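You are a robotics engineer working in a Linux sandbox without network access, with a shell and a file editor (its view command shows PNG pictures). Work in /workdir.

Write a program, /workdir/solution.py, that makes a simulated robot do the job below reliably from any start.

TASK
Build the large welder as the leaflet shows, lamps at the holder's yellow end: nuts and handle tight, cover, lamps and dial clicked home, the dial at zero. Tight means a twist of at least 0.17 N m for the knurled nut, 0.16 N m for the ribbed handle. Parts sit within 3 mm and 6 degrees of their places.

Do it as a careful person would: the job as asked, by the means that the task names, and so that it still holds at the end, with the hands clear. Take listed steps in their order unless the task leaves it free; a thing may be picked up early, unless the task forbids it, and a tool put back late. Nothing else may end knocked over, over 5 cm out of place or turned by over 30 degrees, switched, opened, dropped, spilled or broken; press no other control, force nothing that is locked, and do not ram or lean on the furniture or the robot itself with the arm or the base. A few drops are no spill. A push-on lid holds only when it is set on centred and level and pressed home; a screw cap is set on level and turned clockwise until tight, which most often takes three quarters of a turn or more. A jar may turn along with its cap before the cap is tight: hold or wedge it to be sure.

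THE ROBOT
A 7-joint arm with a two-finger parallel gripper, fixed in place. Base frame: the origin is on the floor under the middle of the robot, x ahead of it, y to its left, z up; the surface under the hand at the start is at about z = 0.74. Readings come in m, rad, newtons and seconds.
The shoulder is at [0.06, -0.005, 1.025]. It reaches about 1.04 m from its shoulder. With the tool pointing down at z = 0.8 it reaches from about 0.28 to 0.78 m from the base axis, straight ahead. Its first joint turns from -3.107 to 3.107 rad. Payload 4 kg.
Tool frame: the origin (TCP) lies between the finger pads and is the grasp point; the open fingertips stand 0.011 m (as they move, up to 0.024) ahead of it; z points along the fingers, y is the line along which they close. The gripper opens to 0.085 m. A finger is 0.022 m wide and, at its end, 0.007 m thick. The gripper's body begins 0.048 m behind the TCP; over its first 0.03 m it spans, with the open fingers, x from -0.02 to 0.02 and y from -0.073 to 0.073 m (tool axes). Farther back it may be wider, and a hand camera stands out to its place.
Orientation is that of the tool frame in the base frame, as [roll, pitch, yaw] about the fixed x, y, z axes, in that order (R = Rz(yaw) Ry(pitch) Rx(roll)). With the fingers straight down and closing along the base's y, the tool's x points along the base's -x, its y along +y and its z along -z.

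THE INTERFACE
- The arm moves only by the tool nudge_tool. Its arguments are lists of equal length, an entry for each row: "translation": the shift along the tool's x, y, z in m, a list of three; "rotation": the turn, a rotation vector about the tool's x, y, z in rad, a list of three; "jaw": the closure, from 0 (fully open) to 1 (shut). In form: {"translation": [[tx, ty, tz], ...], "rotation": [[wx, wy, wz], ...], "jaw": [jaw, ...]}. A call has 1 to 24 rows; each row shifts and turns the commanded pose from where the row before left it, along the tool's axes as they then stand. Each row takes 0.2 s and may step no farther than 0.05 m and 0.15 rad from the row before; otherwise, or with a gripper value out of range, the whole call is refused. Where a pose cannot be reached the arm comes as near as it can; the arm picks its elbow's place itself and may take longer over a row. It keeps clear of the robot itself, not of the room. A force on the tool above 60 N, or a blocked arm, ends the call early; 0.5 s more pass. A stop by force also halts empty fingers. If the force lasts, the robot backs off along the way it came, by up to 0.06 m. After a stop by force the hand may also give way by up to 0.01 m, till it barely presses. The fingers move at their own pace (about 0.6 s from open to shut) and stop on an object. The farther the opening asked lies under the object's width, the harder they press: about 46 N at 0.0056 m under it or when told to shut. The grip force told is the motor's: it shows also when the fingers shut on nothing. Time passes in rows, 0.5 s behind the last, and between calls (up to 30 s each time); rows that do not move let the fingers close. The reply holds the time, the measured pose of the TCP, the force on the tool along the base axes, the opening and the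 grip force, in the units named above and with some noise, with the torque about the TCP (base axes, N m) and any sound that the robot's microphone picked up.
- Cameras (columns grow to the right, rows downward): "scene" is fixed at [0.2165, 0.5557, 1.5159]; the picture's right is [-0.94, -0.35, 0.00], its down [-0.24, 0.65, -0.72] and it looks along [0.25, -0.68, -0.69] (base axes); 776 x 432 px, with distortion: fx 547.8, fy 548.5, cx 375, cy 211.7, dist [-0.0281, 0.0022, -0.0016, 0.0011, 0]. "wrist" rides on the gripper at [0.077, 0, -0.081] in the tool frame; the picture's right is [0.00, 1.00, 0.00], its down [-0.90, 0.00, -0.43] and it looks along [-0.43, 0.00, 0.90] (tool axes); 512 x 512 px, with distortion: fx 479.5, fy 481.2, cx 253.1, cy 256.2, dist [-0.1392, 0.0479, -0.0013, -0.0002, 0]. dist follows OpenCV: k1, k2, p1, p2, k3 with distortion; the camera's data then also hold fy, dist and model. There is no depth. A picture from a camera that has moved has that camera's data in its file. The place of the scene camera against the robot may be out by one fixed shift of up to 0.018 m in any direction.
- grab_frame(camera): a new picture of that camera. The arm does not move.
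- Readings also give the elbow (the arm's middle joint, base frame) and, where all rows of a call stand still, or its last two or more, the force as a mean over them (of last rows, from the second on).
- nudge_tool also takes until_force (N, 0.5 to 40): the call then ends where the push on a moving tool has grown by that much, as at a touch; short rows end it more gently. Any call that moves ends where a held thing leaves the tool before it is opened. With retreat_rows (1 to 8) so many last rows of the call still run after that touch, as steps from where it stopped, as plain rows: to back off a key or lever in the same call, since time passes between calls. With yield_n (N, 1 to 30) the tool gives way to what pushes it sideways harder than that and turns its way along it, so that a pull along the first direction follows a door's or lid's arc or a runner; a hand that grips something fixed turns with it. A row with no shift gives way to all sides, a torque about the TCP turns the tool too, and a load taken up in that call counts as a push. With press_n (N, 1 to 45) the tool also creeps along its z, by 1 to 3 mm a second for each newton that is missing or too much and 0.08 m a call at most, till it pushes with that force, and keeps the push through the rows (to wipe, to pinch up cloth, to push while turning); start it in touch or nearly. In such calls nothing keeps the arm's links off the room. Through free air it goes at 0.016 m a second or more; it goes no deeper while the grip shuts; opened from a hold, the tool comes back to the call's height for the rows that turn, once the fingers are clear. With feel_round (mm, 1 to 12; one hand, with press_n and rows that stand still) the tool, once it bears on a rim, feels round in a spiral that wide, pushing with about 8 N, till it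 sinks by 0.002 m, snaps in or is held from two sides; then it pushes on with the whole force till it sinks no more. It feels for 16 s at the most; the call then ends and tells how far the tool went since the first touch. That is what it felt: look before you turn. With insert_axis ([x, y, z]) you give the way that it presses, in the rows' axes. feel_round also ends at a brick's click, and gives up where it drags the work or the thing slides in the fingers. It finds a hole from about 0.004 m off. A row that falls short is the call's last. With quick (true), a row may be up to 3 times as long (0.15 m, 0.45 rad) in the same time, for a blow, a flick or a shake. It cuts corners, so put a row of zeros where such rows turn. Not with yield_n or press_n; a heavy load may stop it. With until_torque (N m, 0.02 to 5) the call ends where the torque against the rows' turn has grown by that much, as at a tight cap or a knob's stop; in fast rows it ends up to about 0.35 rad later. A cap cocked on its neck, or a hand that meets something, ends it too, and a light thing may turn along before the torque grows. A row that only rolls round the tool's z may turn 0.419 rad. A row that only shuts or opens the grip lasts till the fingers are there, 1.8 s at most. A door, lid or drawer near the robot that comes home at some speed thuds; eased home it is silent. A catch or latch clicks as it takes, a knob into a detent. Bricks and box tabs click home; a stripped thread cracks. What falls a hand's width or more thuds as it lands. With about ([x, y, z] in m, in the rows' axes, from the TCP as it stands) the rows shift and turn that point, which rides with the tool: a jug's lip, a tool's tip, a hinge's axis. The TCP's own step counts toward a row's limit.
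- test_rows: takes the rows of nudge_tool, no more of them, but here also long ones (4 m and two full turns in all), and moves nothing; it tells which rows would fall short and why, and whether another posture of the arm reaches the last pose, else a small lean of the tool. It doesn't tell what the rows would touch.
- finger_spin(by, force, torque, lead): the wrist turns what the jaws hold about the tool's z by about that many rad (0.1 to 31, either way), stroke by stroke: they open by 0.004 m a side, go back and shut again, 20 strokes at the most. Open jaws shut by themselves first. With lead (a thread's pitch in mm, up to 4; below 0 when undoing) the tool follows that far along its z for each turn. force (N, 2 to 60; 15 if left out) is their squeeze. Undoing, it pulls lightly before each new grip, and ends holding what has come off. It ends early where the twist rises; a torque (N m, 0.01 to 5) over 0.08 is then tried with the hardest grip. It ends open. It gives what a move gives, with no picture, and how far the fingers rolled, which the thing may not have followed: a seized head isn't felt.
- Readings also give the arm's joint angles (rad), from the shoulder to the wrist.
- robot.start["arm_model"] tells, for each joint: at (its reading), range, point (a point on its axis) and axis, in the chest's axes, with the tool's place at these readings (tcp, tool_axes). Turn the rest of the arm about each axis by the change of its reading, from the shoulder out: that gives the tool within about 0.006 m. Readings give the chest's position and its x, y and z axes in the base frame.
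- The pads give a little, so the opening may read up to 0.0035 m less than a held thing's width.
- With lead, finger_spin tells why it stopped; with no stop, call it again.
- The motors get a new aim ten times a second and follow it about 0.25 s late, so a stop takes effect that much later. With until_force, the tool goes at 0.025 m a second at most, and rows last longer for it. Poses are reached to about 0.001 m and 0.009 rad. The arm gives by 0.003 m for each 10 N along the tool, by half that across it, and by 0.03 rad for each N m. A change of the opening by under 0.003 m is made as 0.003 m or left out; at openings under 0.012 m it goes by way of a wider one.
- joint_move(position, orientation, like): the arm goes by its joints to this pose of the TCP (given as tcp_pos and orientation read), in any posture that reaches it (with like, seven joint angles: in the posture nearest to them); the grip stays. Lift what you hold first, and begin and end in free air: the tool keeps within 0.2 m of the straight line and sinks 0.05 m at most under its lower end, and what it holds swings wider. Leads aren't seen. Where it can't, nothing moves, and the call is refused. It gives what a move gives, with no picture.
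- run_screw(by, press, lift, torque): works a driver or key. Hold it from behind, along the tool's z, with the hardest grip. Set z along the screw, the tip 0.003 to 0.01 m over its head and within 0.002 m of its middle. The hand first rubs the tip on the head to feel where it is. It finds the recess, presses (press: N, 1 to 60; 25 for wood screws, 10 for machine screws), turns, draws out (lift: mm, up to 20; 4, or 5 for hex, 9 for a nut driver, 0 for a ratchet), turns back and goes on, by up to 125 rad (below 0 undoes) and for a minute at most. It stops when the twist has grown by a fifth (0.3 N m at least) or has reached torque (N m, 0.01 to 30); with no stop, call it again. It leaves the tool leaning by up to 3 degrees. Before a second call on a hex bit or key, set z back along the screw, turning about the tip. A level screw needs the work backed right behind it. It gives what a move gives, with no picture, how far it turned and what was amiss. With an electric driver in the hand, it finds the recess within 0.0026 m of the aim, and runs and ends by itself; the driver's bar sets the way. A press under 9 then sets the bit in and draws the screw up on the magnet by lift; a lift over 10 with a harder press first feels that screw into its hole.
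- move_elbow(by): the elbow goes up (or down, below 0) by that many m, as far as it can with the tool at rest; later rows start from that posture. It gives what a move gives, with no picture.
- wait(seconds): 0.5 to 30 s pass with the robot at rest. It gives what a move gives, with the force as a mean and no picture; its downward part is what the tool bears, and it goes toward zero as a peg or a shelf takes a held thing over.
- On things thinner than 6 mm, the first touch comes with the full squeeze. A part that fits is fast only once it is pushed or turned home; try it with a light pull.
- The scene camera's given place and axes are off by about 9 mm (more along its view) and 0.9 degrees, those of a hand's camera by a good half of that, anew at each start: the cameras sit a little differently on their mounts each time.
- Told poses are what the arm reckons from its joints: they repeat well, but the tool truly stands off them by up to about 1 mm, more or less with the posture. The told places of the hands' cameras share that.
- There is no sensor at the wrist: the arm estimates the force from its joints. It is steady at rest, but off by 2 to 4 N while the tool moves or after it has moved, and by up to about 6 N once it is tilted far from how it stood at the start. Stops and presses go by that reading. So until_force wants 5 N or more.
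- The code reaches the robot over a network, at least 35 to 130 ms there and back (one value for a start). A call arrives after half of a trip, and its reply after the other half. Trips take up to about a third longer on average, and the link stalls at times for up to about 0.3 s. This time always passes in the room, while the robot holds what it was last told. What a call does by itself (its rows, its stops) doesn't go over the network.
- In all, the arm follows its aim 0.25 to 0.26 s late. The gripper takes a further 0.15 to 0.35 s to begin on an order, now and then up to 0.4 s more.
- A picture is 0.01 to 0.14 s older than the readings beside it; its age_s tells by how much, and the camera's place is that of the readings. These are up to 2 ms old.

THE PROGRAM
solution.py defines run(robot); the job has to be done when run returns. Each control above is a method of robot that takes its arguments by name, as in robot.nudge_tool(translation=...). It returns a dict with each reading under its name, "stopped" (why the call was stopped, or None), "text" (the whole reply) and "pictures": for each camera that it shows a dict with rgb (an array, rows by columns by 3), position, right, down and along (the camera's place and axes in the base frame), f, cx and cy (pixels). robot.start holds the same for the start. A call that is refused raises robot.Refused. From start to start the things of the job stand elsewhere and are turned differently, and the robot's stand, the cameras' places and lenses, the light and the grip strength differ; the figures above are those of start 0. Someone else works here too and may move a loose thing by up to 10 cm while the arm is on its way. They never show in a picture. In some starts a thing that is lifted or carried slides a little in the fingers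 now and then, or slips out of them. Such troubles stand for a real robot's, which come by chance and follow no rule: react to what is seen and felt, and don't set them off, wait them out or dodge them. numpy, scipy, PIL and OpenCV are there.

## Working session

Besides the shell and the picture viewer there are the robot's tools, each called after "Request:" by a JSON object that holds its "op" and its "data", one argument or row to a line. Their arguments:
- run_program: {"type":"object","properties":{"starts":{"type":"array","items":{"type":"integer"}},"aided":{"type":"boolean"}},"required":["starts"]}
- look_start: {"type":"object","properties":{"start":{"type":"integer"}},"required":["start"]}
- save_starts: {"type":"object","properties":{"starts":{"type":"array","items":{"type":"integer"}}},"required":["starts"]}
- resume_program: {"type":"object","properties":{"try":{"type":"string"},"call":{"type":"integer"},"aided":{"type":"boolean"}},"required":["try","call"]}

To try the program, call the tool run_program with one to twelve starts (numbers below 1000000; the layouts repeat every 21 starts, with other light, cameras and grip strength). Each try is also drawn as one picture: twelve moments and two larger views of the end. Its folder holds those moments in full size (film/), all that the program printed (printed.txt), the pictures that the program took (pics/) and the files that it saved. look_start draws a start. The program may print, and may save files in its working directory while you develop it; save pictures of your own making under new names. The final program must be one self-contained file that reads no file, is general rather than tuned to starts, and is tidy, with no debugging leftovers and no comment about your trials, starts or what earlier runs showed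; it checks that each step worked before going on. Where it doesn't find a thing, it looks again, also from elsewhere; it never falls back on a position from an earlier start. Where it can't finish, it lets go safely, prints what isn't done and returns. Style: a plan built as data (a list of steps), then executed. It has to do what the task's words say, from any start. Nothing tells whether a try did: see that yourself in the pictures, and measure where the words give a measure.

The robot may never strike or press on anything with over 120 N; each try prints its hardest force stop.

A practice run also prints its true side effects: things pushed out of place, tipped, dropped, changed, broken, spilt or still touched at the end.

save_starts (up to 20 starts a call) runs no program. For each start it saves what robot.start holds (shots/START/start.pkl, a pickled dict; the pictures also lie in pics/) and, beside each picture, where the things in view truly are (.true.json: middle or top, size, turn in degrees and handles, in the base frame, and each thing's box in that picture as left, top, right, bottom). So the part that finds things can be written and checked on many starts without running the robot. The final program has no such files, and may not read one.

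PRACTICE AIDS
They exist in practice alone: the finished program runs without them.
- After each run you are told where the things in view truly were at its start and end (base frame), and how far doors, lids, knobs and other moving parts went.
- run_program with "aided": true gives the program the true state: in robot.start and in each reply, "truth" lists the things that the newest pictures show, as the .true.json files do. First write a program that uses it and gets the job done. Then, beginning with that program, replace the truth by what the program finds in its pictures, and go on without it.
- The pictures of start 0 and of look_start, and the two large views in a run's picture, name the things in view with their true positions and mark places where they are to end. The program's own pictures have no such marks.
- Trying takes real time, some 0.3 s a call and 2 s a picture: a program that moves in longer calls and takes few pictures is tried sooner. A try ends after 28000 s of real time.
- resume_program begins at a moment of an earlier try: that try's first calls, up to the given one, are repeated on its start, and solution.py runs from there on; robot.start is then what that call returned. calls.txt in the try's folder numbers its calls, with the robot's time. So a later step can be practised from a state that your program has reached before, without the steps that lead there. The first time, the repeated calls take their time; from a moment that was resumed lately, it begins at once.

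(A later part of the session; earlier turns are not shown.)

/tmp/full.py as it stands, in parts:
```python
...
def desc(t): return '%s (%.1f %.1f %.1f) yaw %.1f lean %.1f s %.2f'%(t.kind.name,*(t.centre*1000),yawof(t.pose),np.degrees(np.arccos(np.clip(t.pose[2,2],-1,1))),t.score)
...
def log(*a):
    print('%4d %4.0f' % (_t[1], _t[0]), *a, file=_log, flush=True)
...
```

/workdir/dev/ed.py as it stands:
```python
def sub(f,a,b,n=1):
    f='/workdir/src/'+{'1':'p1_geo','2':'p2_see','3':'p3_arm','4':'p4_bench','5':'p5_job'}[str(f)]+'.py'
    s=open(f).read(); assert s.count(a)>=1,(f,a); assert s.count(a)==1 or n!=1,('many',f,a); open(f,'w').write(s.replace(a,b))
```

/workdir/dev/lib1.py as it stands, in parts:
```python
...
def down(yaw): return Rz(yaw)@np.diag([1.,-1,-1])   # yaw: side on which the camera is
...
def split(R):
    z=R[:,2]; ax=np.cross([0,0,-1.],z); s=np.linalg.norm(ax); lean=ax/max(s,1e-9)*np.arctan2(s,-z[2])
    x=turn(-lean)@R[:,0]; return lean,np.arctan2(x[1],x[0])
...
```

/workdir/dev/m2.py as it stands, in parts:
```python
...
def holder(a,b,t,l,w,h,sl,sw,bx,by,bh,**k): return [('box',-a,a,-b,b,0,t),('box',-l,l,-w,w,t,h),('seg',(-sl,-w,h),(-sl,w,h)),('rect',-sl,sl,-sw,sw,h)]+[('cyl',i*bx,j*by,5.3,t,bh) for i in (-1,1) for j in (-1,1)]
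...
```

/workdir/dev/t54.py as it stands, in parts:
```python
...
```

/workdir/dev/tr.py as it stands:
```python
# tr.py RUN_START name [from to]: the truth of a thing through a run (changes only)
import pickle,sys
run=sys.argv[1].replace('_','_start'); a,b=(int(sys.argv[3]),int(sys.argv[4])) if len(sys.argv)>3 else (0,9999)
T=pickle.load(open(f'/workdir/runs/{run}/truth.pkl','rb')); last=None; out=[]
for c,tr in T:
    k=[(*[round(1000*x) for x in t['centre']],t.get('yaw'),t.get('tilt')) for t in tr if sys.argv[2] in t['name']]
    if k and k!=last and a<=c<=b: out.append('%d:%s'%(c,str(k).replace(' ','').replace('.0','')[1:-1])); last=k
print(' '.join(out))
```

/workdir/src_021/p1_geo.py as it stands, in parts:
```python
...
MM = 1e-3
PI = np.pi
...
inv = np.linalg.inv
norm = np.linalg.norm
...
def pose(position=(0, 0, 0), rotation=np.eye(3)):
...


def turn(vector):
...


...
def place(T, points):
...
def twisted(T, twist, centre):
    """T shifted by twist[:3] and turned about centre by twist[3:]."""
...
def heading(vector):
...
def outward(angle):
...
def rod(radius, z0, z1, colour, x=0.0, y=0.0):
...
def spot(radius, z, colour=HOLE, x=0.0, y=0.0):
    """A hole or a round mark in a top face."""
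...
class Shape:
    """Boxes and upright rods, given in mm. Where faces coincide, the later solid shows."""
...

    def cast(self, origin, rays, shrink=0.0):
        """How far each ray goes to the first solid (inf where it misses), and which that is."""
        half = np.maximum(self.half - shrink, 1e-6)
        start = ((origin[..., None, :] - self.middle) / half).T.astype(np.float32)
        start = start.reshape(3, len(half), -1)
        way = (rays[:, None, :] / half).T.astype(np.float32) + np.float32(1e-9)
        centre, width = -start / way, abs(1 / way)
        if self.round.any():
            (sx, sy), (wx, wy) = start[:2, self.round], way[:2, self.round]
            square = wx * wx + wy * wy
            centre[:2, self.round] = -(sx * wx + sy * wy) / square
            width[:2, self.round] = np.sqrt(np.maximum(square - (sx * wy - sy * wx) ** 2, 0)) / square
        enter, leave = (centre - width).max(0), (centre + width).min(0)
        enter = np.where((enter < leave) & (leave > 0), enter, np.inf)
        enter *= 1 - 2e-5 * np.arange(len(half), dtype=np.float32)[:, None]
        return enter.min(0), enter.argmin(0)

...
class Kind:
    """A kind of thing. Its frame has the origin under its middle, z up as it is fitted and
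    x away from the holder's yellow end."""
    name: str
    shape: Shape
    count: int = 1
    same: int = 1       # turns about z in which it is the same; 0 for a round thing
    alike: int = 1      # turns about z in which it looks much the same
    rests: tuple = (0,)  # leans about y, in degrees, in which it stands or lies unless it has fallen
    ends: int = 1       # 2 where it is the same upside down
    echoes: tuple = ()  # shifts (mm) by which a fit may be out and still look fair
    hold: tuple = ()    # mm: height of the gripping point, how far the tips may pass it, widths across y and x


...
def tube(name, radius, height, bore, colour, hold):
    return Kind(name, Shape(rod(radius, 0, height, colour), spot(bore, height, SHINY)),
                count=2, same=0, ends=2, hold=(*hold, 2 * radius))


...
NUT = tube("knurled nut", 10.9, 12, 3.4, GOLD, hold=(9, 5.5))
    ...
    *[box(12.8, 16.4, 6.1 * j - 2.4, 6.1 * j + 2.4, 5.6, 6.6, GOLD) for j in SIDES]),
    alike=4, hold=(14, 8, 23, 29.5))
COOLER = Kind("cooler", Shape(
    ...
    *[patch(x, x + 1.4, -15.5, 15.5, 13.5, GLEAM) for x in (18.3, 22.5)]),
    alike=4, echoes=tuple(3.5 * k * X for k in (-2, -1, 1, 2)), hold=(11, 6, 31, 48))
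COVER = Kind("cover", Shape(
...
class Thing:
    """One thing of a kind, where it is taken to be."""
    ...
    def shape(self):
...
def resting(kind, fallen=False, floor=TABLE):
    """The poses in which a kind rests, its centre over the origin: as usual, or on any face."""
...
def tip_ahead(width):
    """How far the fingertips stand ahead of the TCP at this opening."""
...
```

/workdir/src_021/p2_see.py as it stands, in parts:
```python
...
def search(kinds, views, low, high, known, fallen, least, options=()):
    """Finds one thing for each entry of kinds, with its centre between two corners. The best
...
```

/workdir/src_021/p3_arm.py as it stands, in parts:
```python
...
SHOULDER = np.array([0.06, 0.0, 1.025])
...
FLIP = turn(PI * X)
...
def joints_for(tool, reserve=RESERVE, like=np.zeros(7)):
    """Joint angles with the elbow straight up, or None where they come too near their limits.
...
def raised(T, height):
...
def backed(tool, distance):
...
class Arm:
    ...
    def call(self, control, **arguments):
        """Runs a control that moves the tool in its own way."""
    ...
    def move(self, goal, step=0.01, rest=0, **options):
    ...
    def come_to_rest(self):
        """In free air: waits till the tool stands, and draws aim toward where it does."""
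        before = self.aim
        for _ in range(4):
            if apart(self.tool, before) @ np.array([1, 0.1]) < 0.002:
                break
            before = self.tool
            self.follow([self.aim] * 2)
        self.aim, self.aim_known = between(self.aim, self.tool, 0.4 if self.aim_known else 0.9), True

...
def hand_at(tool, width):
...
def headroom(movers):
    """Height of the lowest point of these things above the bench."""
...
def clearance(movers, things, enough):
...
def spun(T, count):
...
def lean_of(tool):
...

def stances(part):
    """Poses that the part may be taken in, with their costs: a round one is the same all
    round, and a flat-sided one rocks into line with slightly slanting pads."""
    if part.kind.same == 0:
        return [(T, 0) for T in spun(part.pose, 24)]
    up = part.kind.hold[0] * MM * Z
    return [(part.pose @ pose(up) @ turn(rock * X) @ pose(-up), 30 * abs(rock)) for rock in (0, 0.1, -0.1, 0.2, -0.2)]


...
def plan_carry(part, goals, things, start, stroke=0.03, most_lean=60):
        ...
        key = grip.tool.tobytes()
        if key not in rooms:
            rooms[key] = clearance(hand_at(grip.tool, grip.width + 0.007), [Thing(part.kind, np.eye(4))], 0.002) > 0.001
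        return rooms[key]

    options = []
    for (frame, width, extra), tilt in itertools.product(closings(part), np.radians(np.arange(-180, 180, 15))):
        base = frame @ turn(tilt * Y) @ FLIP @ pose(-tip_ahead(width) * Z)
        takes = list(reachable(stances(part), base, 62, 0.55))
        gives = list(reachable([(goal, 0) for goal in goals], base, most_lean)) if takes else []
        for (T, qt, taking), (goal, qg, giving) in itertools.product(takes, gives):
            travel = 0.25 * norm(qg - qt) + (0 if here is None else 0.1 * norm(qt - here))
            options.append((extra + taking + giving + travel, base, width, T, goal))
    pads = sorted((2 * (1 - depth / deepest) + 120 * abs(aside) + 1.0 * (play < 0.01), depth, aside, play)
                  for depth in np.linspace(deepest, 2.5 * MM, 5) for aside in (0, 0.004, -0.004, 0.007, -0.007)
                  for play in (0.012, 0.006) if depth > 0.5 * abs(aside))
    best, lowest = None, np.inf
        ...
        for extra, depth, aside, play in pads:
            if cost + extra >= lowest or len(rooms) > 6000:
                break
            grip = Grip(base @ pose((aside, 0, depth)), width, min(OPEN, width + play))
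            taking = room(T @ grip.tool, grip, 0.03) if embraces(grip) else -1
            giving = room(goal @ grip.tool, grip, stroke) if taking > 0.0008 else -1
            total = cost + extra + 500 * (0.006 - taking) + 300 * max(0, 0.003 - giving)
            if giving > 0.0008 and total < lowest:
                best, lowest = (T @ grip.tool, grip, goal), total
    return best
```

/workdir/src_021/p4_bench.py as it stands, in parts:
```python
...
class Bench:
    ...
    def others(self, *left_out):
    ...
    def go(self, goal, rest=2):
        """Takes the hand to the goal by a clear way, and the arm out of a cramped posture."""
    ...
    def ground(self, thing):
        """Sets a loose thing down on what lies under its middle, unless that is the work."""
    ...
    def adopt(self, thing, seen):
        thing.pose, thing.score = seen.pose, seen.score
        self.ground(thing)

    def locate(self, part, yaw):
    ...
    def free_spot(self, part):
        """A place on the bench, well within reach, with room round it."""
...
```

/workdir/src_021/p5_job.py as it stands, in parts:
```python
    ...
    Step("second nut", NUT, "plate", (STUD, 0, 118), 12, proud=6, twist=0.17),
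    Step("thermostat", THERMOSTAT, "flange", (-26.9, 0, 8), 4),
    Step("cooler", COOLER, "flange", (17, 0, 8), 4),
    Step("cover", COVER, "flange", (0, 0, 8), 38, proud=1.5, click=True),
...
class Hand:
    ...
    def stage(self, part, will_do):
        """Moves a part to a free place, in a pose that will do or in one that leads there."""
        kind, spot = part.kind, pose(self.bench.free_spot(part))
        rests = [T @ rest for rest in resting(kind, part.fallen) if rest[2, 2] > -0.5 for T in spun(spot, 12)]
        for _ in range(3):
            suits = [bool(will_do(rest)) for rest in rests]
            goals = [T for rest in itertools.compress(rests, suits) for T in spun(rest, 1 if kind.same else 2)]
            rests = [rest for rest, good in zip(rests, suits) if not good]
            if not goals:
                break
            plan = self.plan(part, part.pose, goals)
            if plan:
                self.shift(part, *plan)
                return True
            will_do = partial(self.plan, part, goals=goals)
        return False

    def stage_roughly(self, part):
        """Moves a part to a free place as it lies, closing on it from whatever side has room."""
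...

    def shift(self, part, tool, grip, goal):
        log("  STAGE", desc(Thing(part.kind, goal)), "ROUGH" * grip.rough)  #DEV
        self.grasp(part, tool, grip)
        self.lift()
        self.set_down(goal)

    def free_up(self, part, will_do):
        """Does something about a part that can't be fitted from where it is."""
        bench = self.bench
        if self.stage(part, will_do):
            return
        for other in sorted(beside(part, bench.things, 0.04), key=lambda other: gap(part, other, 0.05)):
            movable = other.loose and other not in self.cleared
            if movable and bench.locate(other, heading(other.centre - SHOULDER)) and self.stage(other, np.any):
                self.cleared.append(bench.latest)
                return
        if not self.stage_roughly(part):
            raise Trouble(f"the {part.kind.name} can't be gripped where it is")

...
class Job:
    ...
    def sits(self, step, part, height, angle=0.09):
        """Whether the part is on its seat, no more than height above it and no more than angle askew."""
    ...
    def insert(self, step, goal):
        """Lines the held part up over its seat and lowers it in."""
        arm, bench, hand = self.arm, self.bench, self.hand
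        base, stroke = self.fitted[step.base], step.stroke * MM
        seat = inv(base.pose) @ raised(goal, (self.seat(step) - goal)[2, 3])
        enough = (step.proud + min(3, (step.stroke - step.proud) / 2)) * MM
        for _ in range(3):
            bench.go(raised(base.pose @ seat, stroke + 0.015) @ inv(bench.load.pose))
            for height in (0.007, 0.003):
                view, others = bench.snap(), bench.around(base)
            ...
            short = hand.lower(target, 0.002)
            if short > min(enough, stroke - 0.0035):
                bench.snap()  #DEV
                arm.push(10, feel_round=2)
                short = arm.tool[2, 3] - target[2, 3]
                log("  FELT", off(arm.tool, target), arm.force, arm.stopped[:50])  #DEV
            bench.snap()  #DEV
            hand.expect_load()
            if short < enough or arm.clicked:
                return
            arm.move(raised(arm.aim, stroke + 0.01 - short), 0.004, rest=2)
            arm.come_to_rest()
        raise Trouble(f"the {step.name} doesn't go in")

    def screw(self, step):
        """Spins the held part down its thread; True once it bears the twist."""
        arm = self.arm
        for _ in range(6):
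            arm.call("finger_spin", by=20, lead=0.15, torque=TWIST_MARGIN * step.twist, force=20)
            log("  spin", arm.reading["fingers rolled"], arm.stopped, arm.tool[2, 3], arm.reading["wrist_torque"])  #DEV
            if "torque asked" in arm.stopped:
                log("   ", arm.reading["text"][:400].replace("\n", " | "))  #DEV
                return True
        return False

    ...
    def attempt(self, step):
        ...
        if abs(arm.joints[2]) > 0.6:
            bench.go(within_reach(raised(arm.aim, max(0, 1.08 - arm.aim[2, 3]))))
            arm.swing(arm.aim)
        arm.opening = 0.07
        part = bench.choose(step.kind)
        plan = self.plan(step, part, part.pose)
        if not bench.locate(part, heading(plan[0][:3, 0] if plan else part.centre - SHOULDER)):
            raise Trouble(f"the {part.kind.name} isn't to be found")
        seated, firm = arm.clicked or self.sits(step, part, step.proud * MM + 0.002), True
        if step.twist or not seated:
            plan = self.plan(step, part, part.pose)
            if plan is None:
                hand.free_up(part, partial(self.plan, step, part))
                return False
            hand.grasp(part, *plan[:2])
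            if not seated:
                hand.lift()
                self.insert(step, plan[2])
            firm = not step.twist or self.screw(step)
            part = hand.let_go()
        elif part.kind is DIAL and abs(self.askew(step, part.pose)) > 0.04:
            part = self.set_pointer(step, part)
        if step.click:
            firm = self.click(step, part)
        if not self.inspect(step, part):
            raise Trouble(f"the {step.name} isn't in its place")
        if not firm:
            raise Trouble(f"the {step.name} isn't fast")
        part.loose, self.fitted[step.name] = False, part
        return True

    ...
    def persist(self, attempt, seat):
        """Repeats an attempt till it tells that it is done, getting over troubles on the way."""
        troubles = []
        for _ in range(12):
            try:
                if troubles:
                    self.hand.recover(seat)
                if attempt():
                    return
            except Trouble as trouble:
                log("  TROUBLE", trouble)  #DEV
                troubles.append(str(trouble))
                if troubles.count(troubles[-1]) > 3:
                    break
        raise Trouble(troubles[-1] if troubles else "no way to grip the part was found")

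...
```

View /workdir/view/a.png

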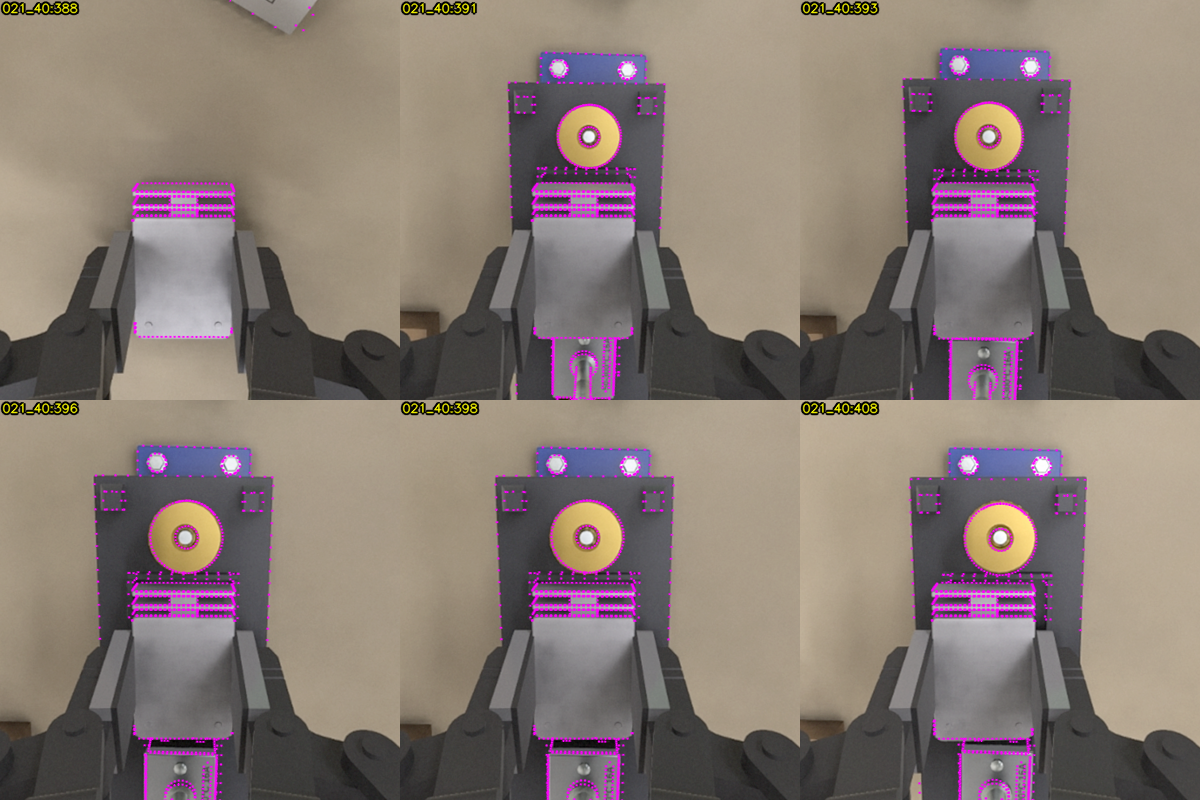

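```bash
cd /workdir; for s in 27 29 34 35 40 44 52 54 59; do echo -n "$s: "; awk '/== thermostat/{f=1} /== cooler/{f=0} f' runs/021_start$s/log.txt | grep -E "down|FELT|check|last" | cut -c11-75 | tr '\n' ' ' | sed 's/  */ /g'; echo; done; cd dev; for s in 27 35 59 54; do a=$(grep "== thermostat" ../runs/021_start$s/log.txt | awk '{print $1}'); python3 t54.py 021_$s thermostat $((a+12)) $((a+27)) | cut -c1-150;  python3 tr.py 021_$s flange $a $((a+30)); done; python3 v.py 021_40:497,499,503,509,512,524 -k dial -s 300
```

```text
27:  last 1.35 e0.77 [-0.3 0.4 0.0 | 0 0 13] lean 0 down 3.1 [3.6 0.2 3.1 | 3 -23 0] [-1.4 -1.9 4.8] FELT [3.0 0.2 0.5 | 0 -20 -27] [-1.5 -2.2 8.1] check [69.1 74.7] [-0.3 -0.6 1.0 | -0 0 -8] 
29:  last 1.20 e0.69 [-0.2 -0.3 0.0 | 0 0 10] lean 0 down 1.4 [1.8 -0.8 1.4 | 0 -4 2] [-1.7 1.6 4. ] FELT [1.4 -1.1 -0.1 | 0 -6 19] [-0.2 1. 7.8] check [66.6 64.9] [0.3 0.1 0.8 | 0 -0 27] 
34:  last 0.52 e0.75 [-0.3 0.4 0.0 | 0 0 -0] lean 15 down 2.6 [1.0 0.1 2.6 | -3 0 -3] [0.8 1.8 0.5] FELT [1.2 0.2 -0.3 | -0 -6 2] [-0.6 3.1 7.7] check [80.7 77. ] [0.2 0.4 0.9 | 0 -0 15] 
35:  last 0.72 e0.74 [-0.1 -0.2 0.0 | 0 0 -7] lean 15 down 1.8 [1.7 0.1 1.8 | -5 -8 -2] [0.3 0.2 7. ] FELT [2.5 0.1 0.9 | -7 -5 -5] [-1.2 -1.2 7. ] check [71.7 68.6] [-0.9 -0.0 2.5 | -0 -0 1] 
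40:  last 1.13 e0.73 [-0.2 -0.1 0.0 | 0 0 -2] lean 0 down 2.6 [1.0 -0.3 2.6 | 5 -3 1] [-1.7 2.7 8.8] FELT [1.5 -0.3 0.2 | 2 -2 -23] [-0.5 0.2 7.6] check [79.5 74.6] [0.1 0.6 1.1 | -0 0 -19] 
44:  last 0.82 e0.69 [-0.3 0.4 0.0 | 0 0 4] lean 0 down 2.8 [2.5 -0.0 2.8 | 2 -4 3] [-0.3 -1.2 6.4] FELT [1.6 -0.4 -0.1 | 2 -8 10] [-2.1 -1.9 7.7] check [73.2 72.2] [-0.0 0.5 1.0 | 0 -0 17] 
52:  last 0.99 e0.73 [-0.3 -0.0 0.0 | 0 0 4] lean 0 down 2.4 [1.1 0.2 2.4 | 5 -6 -2] [-2. 0.2 7.3] FELT [0.2 -0.1 -0.3 | -3 -11 15] [ 0.1 -2.6 9.1] check [78.6 74. ] [0.0 0.0 0.4 | 0 -0 24] 
54:  last 0.98 e0.69 [0.0 0.7 0.0 | 0 0 -5] lean 0 down 2.8 [0.4 -0.5 2.8 | 0 -2 2] [0. 1.2 7.9] FELT [2.2 0.4 0.3 | 2 4 11] [-2.6 -0.1 8.7] check [68.1 65.6] [0.0 0.2 1.2 | -0 -0 20] 
59:  last 0.75 e0.69 [-0.2 0.1 0.0 | 0 0 18] lean 0 down 4.3 [0.6 0.4 4.3 | -0 4 -2] [-1.7 -0.2 -1.4] FELT [-0.9 -1.3 -0.1 | -2 -4 -15] [-0.1 -2. 7.8] check [77.6 71.9] [-0.2 -0.2 0.3 | -0 -0 2] 
381 est [ 549.63 -112.99  903.73] true [ 550. -112.  904.] -89.0 0 lean 0 tip 890.2 [(10.0, 'cartridg'), (10.0, 'cartridg')]
383 est [ 549.18 -113.39  895.72] true [ 550. -113.  896.] -89.0 0 lean 0 tip 882.2 [(10.0, 'cartridg'), (10.0, 'cartridg')]
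388 est [ 552.82 -113.31  888.02] true [ 553. -113.  889.] -89.0 2 lean 1 tip 874.1 [(np.float64(4.8), 'mounting'), (np.float64(8.7), 'knurled ')]
390 est [ 549.13 -113.45  884.88] true [ 553. -113.  886.] -90.0 2 lean 1 tip 871.6 [(np.float64(2.2), 'mounting'), (np.float64(8.6), 'knurled ')]
367:(550,-139,865,-89,0) 386:(553,-139,866,-89,2) 387:(554,-139,866,-89,2) 389:(553,-139,866,-89,2) 391:(550,-139,865,-89,0)
421 est [ 549.44 -116.14  902.26] true [ 549. -114.  903.] -89.0 3 lean 15 tip 889.3 [(10.0, 'cartridg'), (10.0, 'cartridg')]
423 est [ 549.53 -115.81  896.09] true [ 550. -114.  897.] -88.0 3 lean 15 tip 883.1 [(10.0, 'cartridg'), (10.0, 'cartridg')]
427 est [ 551.09 -116.24  886.99] true [ 551. -114.  887.] -89.0 3 lean 15 tip 873.8 [(np.float64(4.4), 'mounting'), (10.0, 'cartridg')]
429 est [ 549.   -115.72  884.93] true [ 552. -114.  886.] -89.0 3 lean 15 tip 872.7 [(np.float64(3.3), 'mounting'), (10.0, 'cartridg')]
405:(550,-141,865,-89,0) 426:(551,-141,865,-89,1) 428:(552,-141,865,-89,1) 430:(550,-141,865,-89,0)
398 est [ 599.83 -163.7   903.67] true [ 600. -163.  904.] -89.0 0 lean 0 tip 889.9 [(10.0, 'cartridg'), (10.0, 'cartridg')]
400 est [ 598.99 -164.26  895.53] true [ 600. -163.  896.] -89.0 0 lean 0 tip 881.7 [(10.0, 'cartridg'), (10.0, 'cartridg')]
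404 est [ 599.33 -163.04  889.02] true [ 600. -162.  890.] -89.0 0 lean 0 tip 875.2 [(np.float64(6.0), 'mounting'), (10.0, 'cartridg')]
406 est [ 598.7  -163.45  884.77] true [ 599. -164.  885.] -90.0 0 lean 0 tip 870.9 [(np.float64(1.7), 'mounting'), (10.0, 'cartridg')]
411 est [ 598.7  -163.45  884.77] true [ 599. -164.  885.] -90.0 0 lean 25 tip 968.9 [(10.0, 'cartridg'), (10.0, 'cartridg')]
384:(600,-189,865,-89,0) 405:(599,-190,865,-90,0) 407:(600,-190,865,-90,0)
408 est [ 600.36 -214.4   903.22] true [ 600. -214.  904.] -89.0 0 lean 0 tip 889.5 [(10.0, 'cartridg'), (10.0, 'cartridg')]
410 est [ 600.09 -213.8   894.48] true [ 600. -214.  896.] -89.0 0 lean 0 tip 880.8 [(10.0, 'cartridg'), (10.0, 'cartridg')]
413 est [ 599.92 -214.77  886.63] true [ 600. -214.  888.] -88.0 0 lean 0 tip 872.9 [(np.float64(4.3), 'mounting'), (10.0, 'cartridg')]
415 est [ 599.24 -214.21  884.15] true [ 601. -214.  886.] -88.0 0 lean 0 tip 870.7 [(np.float64(2.1), 'mounting'), (np.float64(9.9), 'knurled ')]
420 est [ 599.24 -214.21  884.15] true [ 600. -214.  885.] -88.0 0 lean 26 tip 968.4 [(10.0, 'cartridg'), (10.0, 'cartridg')]
394:(600,-241,865,-89,0) 414:(602,-239,865,-89,1) 416:(600,-239,865,-89,0)
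```

```bash
cd /workdir; cat > dev/chk.py <<'E'
import glob,re,collections,sys,numpy as np
C=collections.defaultdict(list); D=collections.defaultdict(list)
for d in sum([sorted(glob.glob('/workdir/runs/%s_*'%a)) for a in sys.argv[1:]],[]):
    for l in open(d+'/log.txt'):
        m=re.search(r'== (.*?) cpu',l)
        if m: step=m.group(1).replace('first ','').replace('second ','')
        if '  check' in l: C[step].append([float(x) for x in re.findall(r'-?\d+\.?\d*',l.split('check')[1])])
np.set_printoptions(precision=1,suppress=True,linewidth=200)
for k,v in C.items():
    v=np.array(v); print('%-15s'%k,len(v),'edge min %.0f'%v[:,1].min(),'mean',v[:,2:5].mean(0),'sd',v[:,2:5].std(0),'max',abs(v[:,2:5]).max(0),'yaw max %.0f'%abs(v[:,7]).max())
E
python3 dev/chk.py 021
```

```text
plate           12 edge min 71 mean [0.1 0.3 0.1] sd [0.3 0.3 0.2] max [0.6 0.7 0.4] yaw max 7
probe           12 edge min 76 mean [0.  0.4 0. ] sd [0.3 0.2 0.3] max [0.7 0.7 0.7] yaw max 0
heater          24 edge min 64 mean [0.3 0.2 0. ] sd [0.3 0.3 0.3] max [0.7 0.8 1. ] yaw max 0
ceramic spacer  24 edge min 64 mean [0.2 0.3 0.2] sd [0.3 0.4 0.4] max [0.9 1.  0.8] yaw max 0
heat shield     12 edge min 74 mean [0.1 0.6 0.2] sd [0.3 0.2 0.3] max [0.7 1.  0.9] yaw max 8
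short spacer    24 edge min 75 mean [-0.1  0.3  0. ] sd [0.4 0.3 0.4] max [1.  1.1 0.7] yaw max 0
flange          12 edge min 73 mean [0.1 0.4 0. ] sd [0.3 0.3 0.2] max [0.5 0.8 0.4] yaw max 9
nut             31 edge min 72 mean [-0.1 -0.4  0.3] sd [0.4 0.6 0.3] max [1.1 2.4 0.9] yaw max 0
thermostat      9 edge min 65 mean [-0.1  0.1  1. ] sd [0.3 0.4 0.6] max [0.9 0.6 2.5] yaw max 27
cooler          9 edge min 72 mean [-0.5  0.3  1.1] sd [0.3 0.3 0.3] max [0.9 0.7 1.5] yaw max 20
cover           9 edge min 80 mean [-0.1 -0.1 -0.3] sd [0.1 0.1 0.2] max [0.2 0.4 0.6] yaw max 3
dial            10 edge min 76 mean [ 0.1 -0.   0. ] sd [0.6 0.7 0.3] max [1.7 1.5 0.7] yaw max 318
white lamp      8 edge min 53 mean [ 0.1  0.1 -0.5] sd [0.1 0.2 0.7] max [0.3 0.5 1.3] yaw max 0
red lamp        8 edge min 56 mean [ 0.3  0.1 -0.3] sd [0.1 0.1 0.6] max [0.6 0.4 1. ] yaw max 0
handle          7 edge min 65 mean [ 0.  -0.2 -0.5] sd [0.2 0.2 0.4] max [0.3 0.6 1.2] yaw max 0
```

View /workdir/view/a.png

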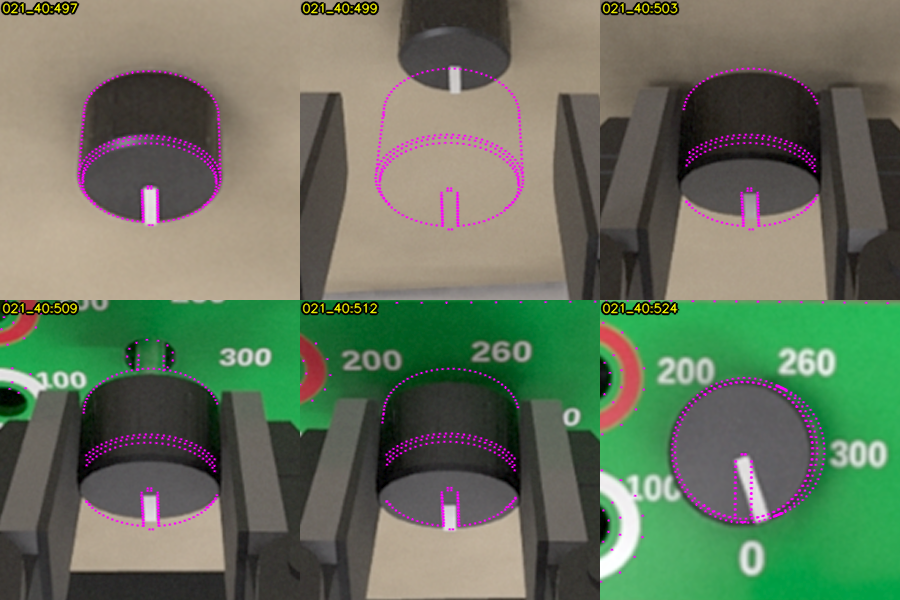

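```bash
cd /workdir; cat > dev/t55.py <<'E'
import glob,re,collections,sys,numpy as np
C=collections.defaultdict(list)
for d in sorted(glob.glob('/workdir/runs/021_*')):
    for l in open(d+'/log.txt'):
        m=re.search(r'== (.*?) cpu',l)
        if m: step=m.group(1).replace('first ','').replace('second ','')
        m=re.search(r'last \S+ e(\S+)',l)
        if m: e0=float(m.group(1))
        m=re.search(r'skew \[(.*?)\] e (\S+)',l)
        if m: s=np.array(m.group(1).split(),float); C[step].append((np.linalg.norm(s)*np.sign(s[2]),float(m.group(2)),e0,d[-2:]+':'+l.split()[0]))
for k,v in C.items():
    s=np.array([x[:3] for x in v]); print('%-15s'%k,len(v),'skew %.1f±%.1f e %.2f min %.2f'%(s[:,0].mean(),s[:,0].std(),s[:,1].mean(),s[:,1].min()),[(x[3],round(float(x[0]),1),x[1],x[2]) for x in v if abs(x[0])>3 or x[1]<.85*np.median(s[:,1])])
E
python3 dev/t55.py
```

```text
Traceback (most recent call last):
  File "/workdir/dev/t55.py", line 10, in <module>
    if m: s=np.array(m.group(1).split(),float); C[step].append((np.linalg.norm(s)*np.sign(s[2]),float(m.group(2)),e0,d[-2:]+':'+l.split()[0]))
                                                  ^^^^
NameError: name 'step' is not defined
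```

```bash
cd /workdir; sed -i "s/^C=coll/step='prep'; C=coll/" dev/t55.py; python3 dev/t55.py
```

```text
prep            2 skew 0.2±0.2 e 0.73 min 0.70 []
plate           12 skew -0.3±0.2 e 0.55 min 0.47 []
probe           13 skew -0.7±0.6 e 0.68 min 0.62 []
heater          24 skew 0.5±0.7 e 0.62 min 0.51 [('59:104', 1.3, 0.51, 0.6)]
ceramic spacer  24 skew 0.4±0.4 e 0.70 min 0.64 []
heat shield     13 skew 0.1±0.1 e 0.72 min 0.63 []
short spacer    25 skew -0.0±0.6 e 0.71 min 0.65 []
flange          13 skew -0.1±0.1 e 0.66 min 0.57 [('29:277', -0.3, 0.58, 0.68), ('59:276', -0.1, 0.57, 0.71), ('59:297', -0.2, 0.57, 0.69)]
nut             47 skew -1.0±0.5 e 0.77 min 0.73 []
thermostat      9 skew 0.4±0.3 e 0.72 min 0.70 []
cooler          13 skew 0.1±0.6 e 0.74 min 0.66 []
cover           9 skew -0.0±0.1 e 0.64 min 0.52 [('29:444', 0.0, 0.52, 0.74)]
dial            12 skew 0.4±1.8 e 0.73 min 0.58 [('40:503', 4.3, 0.61, 0.77), ('44:533', 4.5, 0.58, 0.75)]
white lamp      28 skew -0.9±0.6 e 0.60 min 0.52 []
red lamp        14 skew -0.1±1.0 e 0.64 min 0.49 [('52:571', 0.0, 0.49, 0.63), ('59:569', -0.5, 0.56, 0.62)]
handle          17 skew -0.2±0.3 e 0.67 min 0.50 [('29:611', 0.0, 0.56, 0.55), ('59:602', 0.0, 0.5, 0.71)]
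```

```bash
cd /workdir;  awk '/== dial/{f=1} /== white/{f=0} f' runs/021_start44/log.txt | grep -v rebase | cut -c1-140; for s in 27 29 34 35 52 54 59; do awk '/== dial/{f=1} /== white/{f=0} f' runs/021_start$s/log.txt | grep -E "last|skew|check" | cut -c11-100 | tr '\n' ' ' | sed 's/  */ /g'; echo; done; cd dev; python3 v.py 021_44:529,533,537,539,542 021_40:503 -s 400 -c 272,330,150
```

```text
 520 1194 == dial cpu 113 [-0.28, 0.87, -0.18, 0.73, 0.16, 1.71, 0.17]
 526 1213   seen dial (835.0 -449.0 748.7) yaw 53.2 lean 0.0 s 0.75 [-0.1 0.3 0.7 | 0 0 -2] 
 529 1225   last 1.01 e0.75 [1.1 -0.2 0.0 | 0 0 36] lean 39
 532 1230   gripped 25.6/25.6 46N [0.3 -1.2 2.0 | -2 -2 -1]
 533 1230   hand [-0.4 0.2 -0.0 | 54 -0 94] skew [-2.5 -0.   3.7] e 0.58
 537 1241   hand [-0.4 -0.1 -0.6  e 0.50
 537 1241   base [0.1 0.4 0.0 | -0 -0 -0]  arm [0.5 0.4 -0.4 | -2 1 -1]
 539 1243   hand [-0.1 -0.1 -0.2  e 0.50
 539 1243   base [-0.3 0.4 0.0 | -0 -0 -0]  arm [0.1 0.4 -0.2 | -1 1 -2]
 541 1246   down 2.2 [0.1 -0.3 2.2 | -3 2 5] [ 0.  -1.7  7.8]
 546 1256   touch 0.8
 547 1257   press 15 0.8 [-2.1 -0.3 15.5] 
 548 1259   EXTRA heard snap
 548 1259   press 25 -0.4 [-5.6  0.2 24.4] 
 549 1260   press 35 -0.4 [-6.3  0.7 34.3] 
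 556 1268   check [63.6 78.4] [0.3 -0.5 0.1 | -0 0 -32]
 last 0.94 e0.78 [0.4 -0.1 0.0 | 0 0 3] lean 15 hand [-0.2 -0.1 0.0 | 3 0 -12] skew [ 0.3 -0. -0.4] e 0.76 last 0.90 e0.75 [-0.1 0.3 0.6 | -41 65 3] lean 45 hand [0.1 0.1 0.0 | -11 0 -11] skew [-0. 0. 0.] e 0.69 last 0.95 e0.80 [0.1 -0.1 0.0 | 0 -0 -5] lean 0 hand [-0.2 0.0 0.0 | -0 -0 33] skew [ 0.5 -0. -0.6] e 0.78 check [64.9 80. ] [0.1 1.5 0.1 | 0 -0 26] 
 last 0.88 e0.70 [0.2 0.1 0.0 | 0 0 0] lean 15 hand [0.1 -0.0 0.0 | -3 -0 11] skew [-0.2 0. 0.3] e 0.70 check [68.8 78.4] [0.0 -0.3 -0.4 | 0 -0 7] 
 last 0.97 e0.81 [0.1 -0.1 0.0 | 0 0 -10] lean 0 hand [-0.0 0.0 0.0 | -0 -0 20] skew [ 0.5 0. -0.7] e 0.78 check [71.6 80.6] [-0.1 -0.4 0.1 | 0 -0 26] 
 last 0.94 e0.75 [-0.0 -0.3 0.0 | 0 0 21] lean 30 hand [-0.3 -0.0 0.0 | -11 0 -19] skew [-0. 0. 0.] e 0.78 check [65.3 80. ] [1.7 0.9 0.7 | 0 0 -31] 
 last 0.89 e0.79 [0.2 -0.1 0.0 | 0 0 -0] lean 0 hand [-0.0 0.0 0.0 | -0 -0 13] skew [ 0.5 -0. -0.7] e 0.76 check [65.6 79.2] [0.0 -0.0 -0.0 | 0 -0 16] 
 last 0.98 e0.75 [0.3 -0.1 0.0 | 0 0 -2] lean 60 hand [0.1 -0.1 0.0 | 3 0 -1] skew [ 0.7 0. -0.7] e 0.77 check [68.2 78.2] [-0.0 0.1 0.2 | 0 0 -8] 
 last 1.09 e0.76 [0.8 0.3 0.0 | 0 0 -13] lean 60 hand [0.5 0.1 0.0 | -12 0 7] skew [ 0.1 -0. -0.1] e 0.76 check [63. 76.2] [-0.2 -0.4 -0.2 | 0 0 -2] 
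```

View /workdir/view/a.png

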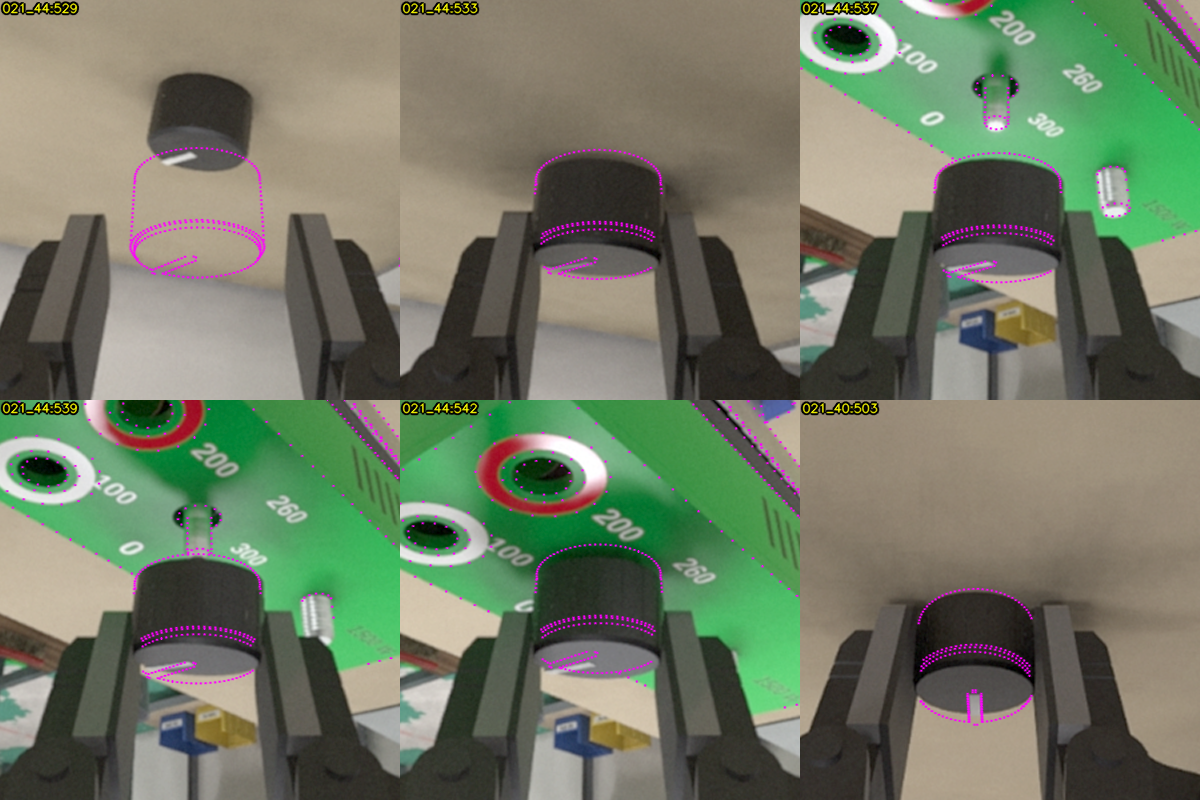

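```bash
cd /workdir/dev; cat > e10.py <<'E'
from ed import sub
# rock about the axis across the closing line
sub(3,'''def stances(part):
    """Poses that the part may be taken in, with their costs: a round one is the same all
    round, and a flat-sided one rocks into line with slightly slanting pads."""
    if part.kind.same == 0:
        return [(T, 0) for T in spun(part.pose, 24)]
    up = part.kind.hold[0] * MM * Z
    return [(part.pose @ pose(up) @ turn(rock * X) @ pose(-up), 30 * abs(rock)) for rock in (0, 0.1, -0.1, 0.2, -0.2)]
''','''def stances(part, line):
    """Poses that the part may be taken in, with their costs: a round one is the same all
    round, and another rocks into line with slightly slanting pads."""
    if part.kind.same == 0:
        return [(T, 0) for T in spun(part.pose, 24)]
    return [(part.pose @ line @ turn(rock * X) @ inv(line), 30 * abs(rock)) for rock in (0, 0.1, -0.1, 0.2, -0.2)]
''')
sub(3,'stances(part), base','stances(part, frame), base')
sub(3,'''                best, lowest = (T @ grip.tool, grip, goal), total
    return best
''','''                best, lowest = (T @ grip.tool, grip, goal), total
    return best


def plan_rake(part, toward, things):
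    """A stroke of the closed fingertips along the bench that pushes the part roughly toward
    a place. Gives the tool's pose at its start and the stroke's shift; or None."""
    def free(tool, others):
        return joints_for(tool) is not None and clearance(hand_at(tool, 0), others, 0.004) >= 0.004

    facing = pose(part.centre) @ turn(heading(part.centre - SHOULDER) * Z)
    for aside, lean in itertools.product((0, 0.5, -0.5, 1, -1, 1.5, -1.5), (0, 0.3, -0.3, 0.55, 0.7, -0.7, 0.85, 1, 1.1)):
        shift = 0.07 * outward(heading(toward - part.centre) + aside)
        over = backed(facing @ turn(-lean * Y) @ FLIP, tip_ahead(0))
        starts = [pose((0.003 - headroom(hand_at(over, 0))) * Z - share * shift) @ over for share in np.arange(0.1, 1.5, 0.05)]
        start = next((T for T in starts if clearance(hand_at(T, 0), [part], 0.005) >= 0.005), None)
        if (start is not None and all(free(raised(start, height), [part, *things]) for height in (0, 0.03, 0.06))
                and all(free(pose(share * shift) @ start, things) for share in (0.25, 0.5, 0.75, 1))
                and all(clearance([Thing(part.kind, pose(share * shift) @ part.pose)], things, 1) > 0.01 * share for share in (0.3, 0.6, 1))):
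            return start, shift
    return None
''')
# tubes: a bore at both ends, and no telling the ends apart
sub(1,'''Shape(rod(radius, 0, height, colour), spot(bore, height, SHINY)),''','''Shape(rod(radius, 0, height, colour), spot(bore, height, SHINY), rod(bore, 0, 0.5, SHINY)),''')
sub(1,"# 2 where it is the same upside down","# 2 where it looks the same upside down")
sub(1,'''    def cast(self, origin, rays, shrink=0.0):
        return self.shape.cast(place(inv(self.pose)''','''    def turn_over(self):
        self.pose = self.pose @ twisted(np.eye(4), np.r_[0, 0, 0, PI * X], self.shape.centre)

    def cast(self, origin, rays, shrink=0.0):
        return self.shape.cast(place(inv(self.pose)''')
sub(1,'hold=(14, 8, 23, 29.5)','hold=(14, 7, 23, 29.5)')
sub(1,'hold=(11, 6, 31, 48)','hold=(11, 4.5, 31, 48)')
sub(4,'''        thing.pose, thing.score = seen.pose, seen.score
        self.ground(thing)
''','''        """Takes over a measured pose; where a thing's ends look alike, they are taken to be as they were."""
        if thing.kind.ends == 2 and thing.pose[:3, 2] @ seen.pose[:3, 2] < -0.5:
            seen.turn_over()
        thing.pose, thing.score = seen.pose, seen.score
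        self.ground(thing)
''')
sub(5,'(-26.9, 0, 8), 4)','(-26.9, 0, 8.5), 4)'); sub(5,'(17, 0, 8), 4)','(17, 0, 8.5), 4)')
sub(5,'''        kind, spot = part.kind, pose(self.bench.free_spot(part))
        rests = [T @ rest for rest in resting(kind, part.fallen) if rest[2, 2] > -0.5 for T in spun(spot, 12)]
''','''        kind, spot, floor = part.kind, pose(self.bench.free_spot(part)), self.bench.holder.pose[2, 3]
        rests = [T @ rest for rest in resting(kind, part.fallen, floor) if rest[2, 2] > -0.5 for T in spun(spot, 12)]
        rests = [rest for rest in rests if norm((rest - part.pose)[:, 0 if kind.same else 2:] * (1, 1, 1, 5)[0 if kind.same else 2:]) > 0.15]
''')
sub(5,'''    def shift(self, part, tool, grip, goal):
''','''    def rake(self, part):
        """Pushes a part on the bench a little way toward a free place."""
        arm, bench = self.arm, self.bench
        plan = headroom([part]) < 0.004 and plan_rake(part, bench.free_spot(part), bench.others(part))
        if plan:
            start, shift = plan
            log("  RAKE", desc(part), shift * 1000, "lean %.0f" % lean_of(start))  #DEV
            arm.opening = 0
            bench.go(raised(start, 0.06))
            if arm.move(start, 0.005, rest=1, until_force=8):
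                arm.move(pose(shift) @ start, 0.005, rest=2, until_force=15)
                part.pose = pose((arm.aim - start)[:3, 3] * (0.9, 0.9, 0)) @ part.pose
            arm.move(pose(0.06 * Z - 0.1 * shift) @ arm.aim, 0.01, rest=2)
            arm.come_to_rest()
        return bool(plan)

    def shift(self, part, tool, grip, goal):
''')
sub(5,"        if not self.stage_roughly(part):\n","        if not self.stage_roughly(part) and not self.rake(part):\n")
sub(5,'''        """Lines the held part up over its seat and lowers it in."""''','''        """Lines the held part up over its seat and lowers it in; gives the height that is left."""''')
sub(5,'''            if short < enough or arm.clicked:
                return
''','''            if short < enough or arm.clicked:
                return short
''')
sub(5,'''        for _ in range(6):
            arm.call("finger_spin"''','''        for _ in range(4):
            arm.call("finger_spin"''')
sub(5,'''        seated, firm = arm.clicked or self.sits(step, part, step.proud * MM + 0.002), True
''','''        seated, slid, firm = arm.clicked or self.sits(step, part, step.proud * MM + 0.002), False, True
''')
sub(5,'''                self.insert(step, plan[2])
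            firm = not step.twist or self.screw(step)
''','''                slid = self.insert(step, plan[2]) < 0.7 * step.proud * MM and part.kind is NUT
            firm = not step.twist or not slid and self.screw(step)
''')
sub(5,'''        if not firm:
            raise Trouble''','''        if not firm:
            if part.kind is NUT and (slid or seated):
                part.turn_over()  # A nut that goes down without taking the thread is upside down.
            raise Trouble''')
sub(5,"        for _ in range(12):\n            try:","        for _ in range(18):\n            try:")
E
python3 e10.py; cat ed.py; grep -n "rests = \[rest for rest in rests if" ../src/p5_job.py
```

```text
def sub(f,a,b,n=1):
    f='/workdir/src/'+{'1':'p1_geo','2':'p2_see','3':'p3_arm','4':'p4_bench','5':'p5_job'}[str(f)]+'.py'
    s=open(f).read(); assert s.count(a)>=1,(f,a); assert s.count(a)==1 or n!=1,('many',f,a); open(f,'w').write(s.replace(a,b))
184:        rests = [rest for rest in rests if norm((rest - part.pose)[:, 0 if kind.same else 2:] * (1, 1, 1, 5)[0 if kind.same else 2:]) > 0.15]
```

```bash
cd /workdir/dev; export OMP_NUM_THREADS=1 OPENBLAS_NUM_THREADS=1; cat > e11.py <<'E'
from ed import sub
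sub(5,'''        rests = [rest for rest in rests if norm((rest - part.pose)[:, 0 if kind.same else 2:] * (1, 1, 1, 5)[0 if kind.same else 2:]) > 0.15]
''','''        rests = [rest for rest in rests if not part.lies_at(rest)]
''')
sub(1,'''    def turn_over(self):
''','''    def lies_at(self, T):
        error = inv(self.pose) @ T
        return norm(error[:3, 3]) < 0.02 and error[2, 2] > 0.99 and (self.kind.same == 0 or error[0, 0] > 0.99)

    def turn_over(self):
''')
E
python3 e11.py; (timeout 560 python3 sim.py 0 1 2 3 4 5 6 7 8 9 > s1.txt 2>&1 & timeout 560 python3 sim.py 10 11 12 13 14 15 16 17 18 19 > s2.txt 2>&1; wait); cat s1.txt s2.txt | cut -c1-220; grep -l "simulate" *.py
```

```text
Traceback (most recent call last):
  File "/workdir/dev/sim.py", line 59, in <module>
    out.clear(); t0=time.time(); job=simulate(layout(i)); print(i,'%.0fs'%(time.time()-t0),job.arm.robot.rows,'; '.join(out),flush=True)
                                     ~~~~~~~~^^^^^^^^^^^
  File "/workdir/dev/sim.py", line 46, in simulate
    cur[0]='room'; job.persist(job.make_room,np.eye(4))
                   ~~~~~~~~~~~^^^^^^^^^^^^^^^^^^^^^^^^^
  File "/workdir/src/p5_job.py", line 466, in persist
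    if attempt():
       ~~~~~~~^^
  File "/workdir/src/p5_job.py", line 294, in make_room
    if bench.locate(part, heading(part.centre - SHOULDER)) and self.hand.stage(part, np.any):
                                                               ~~~~~~~~~~~~~~~^^^^^^^^^^^^^^
  File "/workdir/src/p5_job.py", line 193, in stage
    self.shift(part, *plan)
    ~~~~~~~~~~^^^^^^^^^^^^^
  File "/workdir/src/p5_job.py", line 227, in shift
    self.grasp(part, tool, grip)
    ~~~~~~~~~~^^^^^^^^^^^^^^^^^^
  File "/workdir/src/p5_job.py", line 87, in grasp
    self.learn_load(bench.snap())
    ~~~~~~~~~~~~~~~^^^^^^^^^^^^^^
  File "/workdir/src/p5_job.py", line 110, in learn_load
    seen = fit(placed, [view], 0.015 * np.r_[placed.centre - view.eye, 0, 0, 0][None], fingers)
                                                             ^^^^^^^^
AttributeError: 'VW' object has no attribute 'eye'
Traceback (most recent call last):
  File "/workdir/dev/sim.py", line 59, in <module>
    out.clear(); t0=time.time(); job=simulate(layout(i)); print(i,'%.0fs'%(time.time()-t0),job.arm.robot.rows,'; '.join(out),flush=True)
                                     ~~~~~~~~^^^^^^^^^^^
  File "/workdir/dev/sim.py", line 49, in simulate
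    try: job.carry_out(st)
         ~~~~~~~~~~~~~^^^^
  File "/workdir/src/p5_job.py", line 457, in carry_out
    self.persist(partial(self.attempt, step), self.seat(step))
    ~~~~~~~~~~~~^^^^^^^^^^^^^^^^^^^^^^^^^^^^^^^^^^^^^^^^^^^^^^
  File "/workdir/src/p5_job.py", line 466, in persist
    if attempt():
       ~~~~~~~^^
  File "/workdir/src/p5_job.py", line 436, in attempt
    hand.grasp(part, *plan[:2])
    ~~~~~~~~~~^^^^^^^^^^^^^^^^^
  File "/workdir/src/p5_job.py", line 87, in grasp
    self.learn_load(bench.snap())
    ~~~~~~~~~~~~~~~^^^^^^^^^^^^^^
  File "/workdir/src/p5_job.py", line 110, in learn_load
    seen = fit(placed, [view], 0.015 * np.r_[placed.centre - view.eye, 0, 0, 0][None], fingers)
                                                             ^^^^^^^^
AttributeError: 'VW' object has no attribute 'eye'
sim.py
t27.py
```

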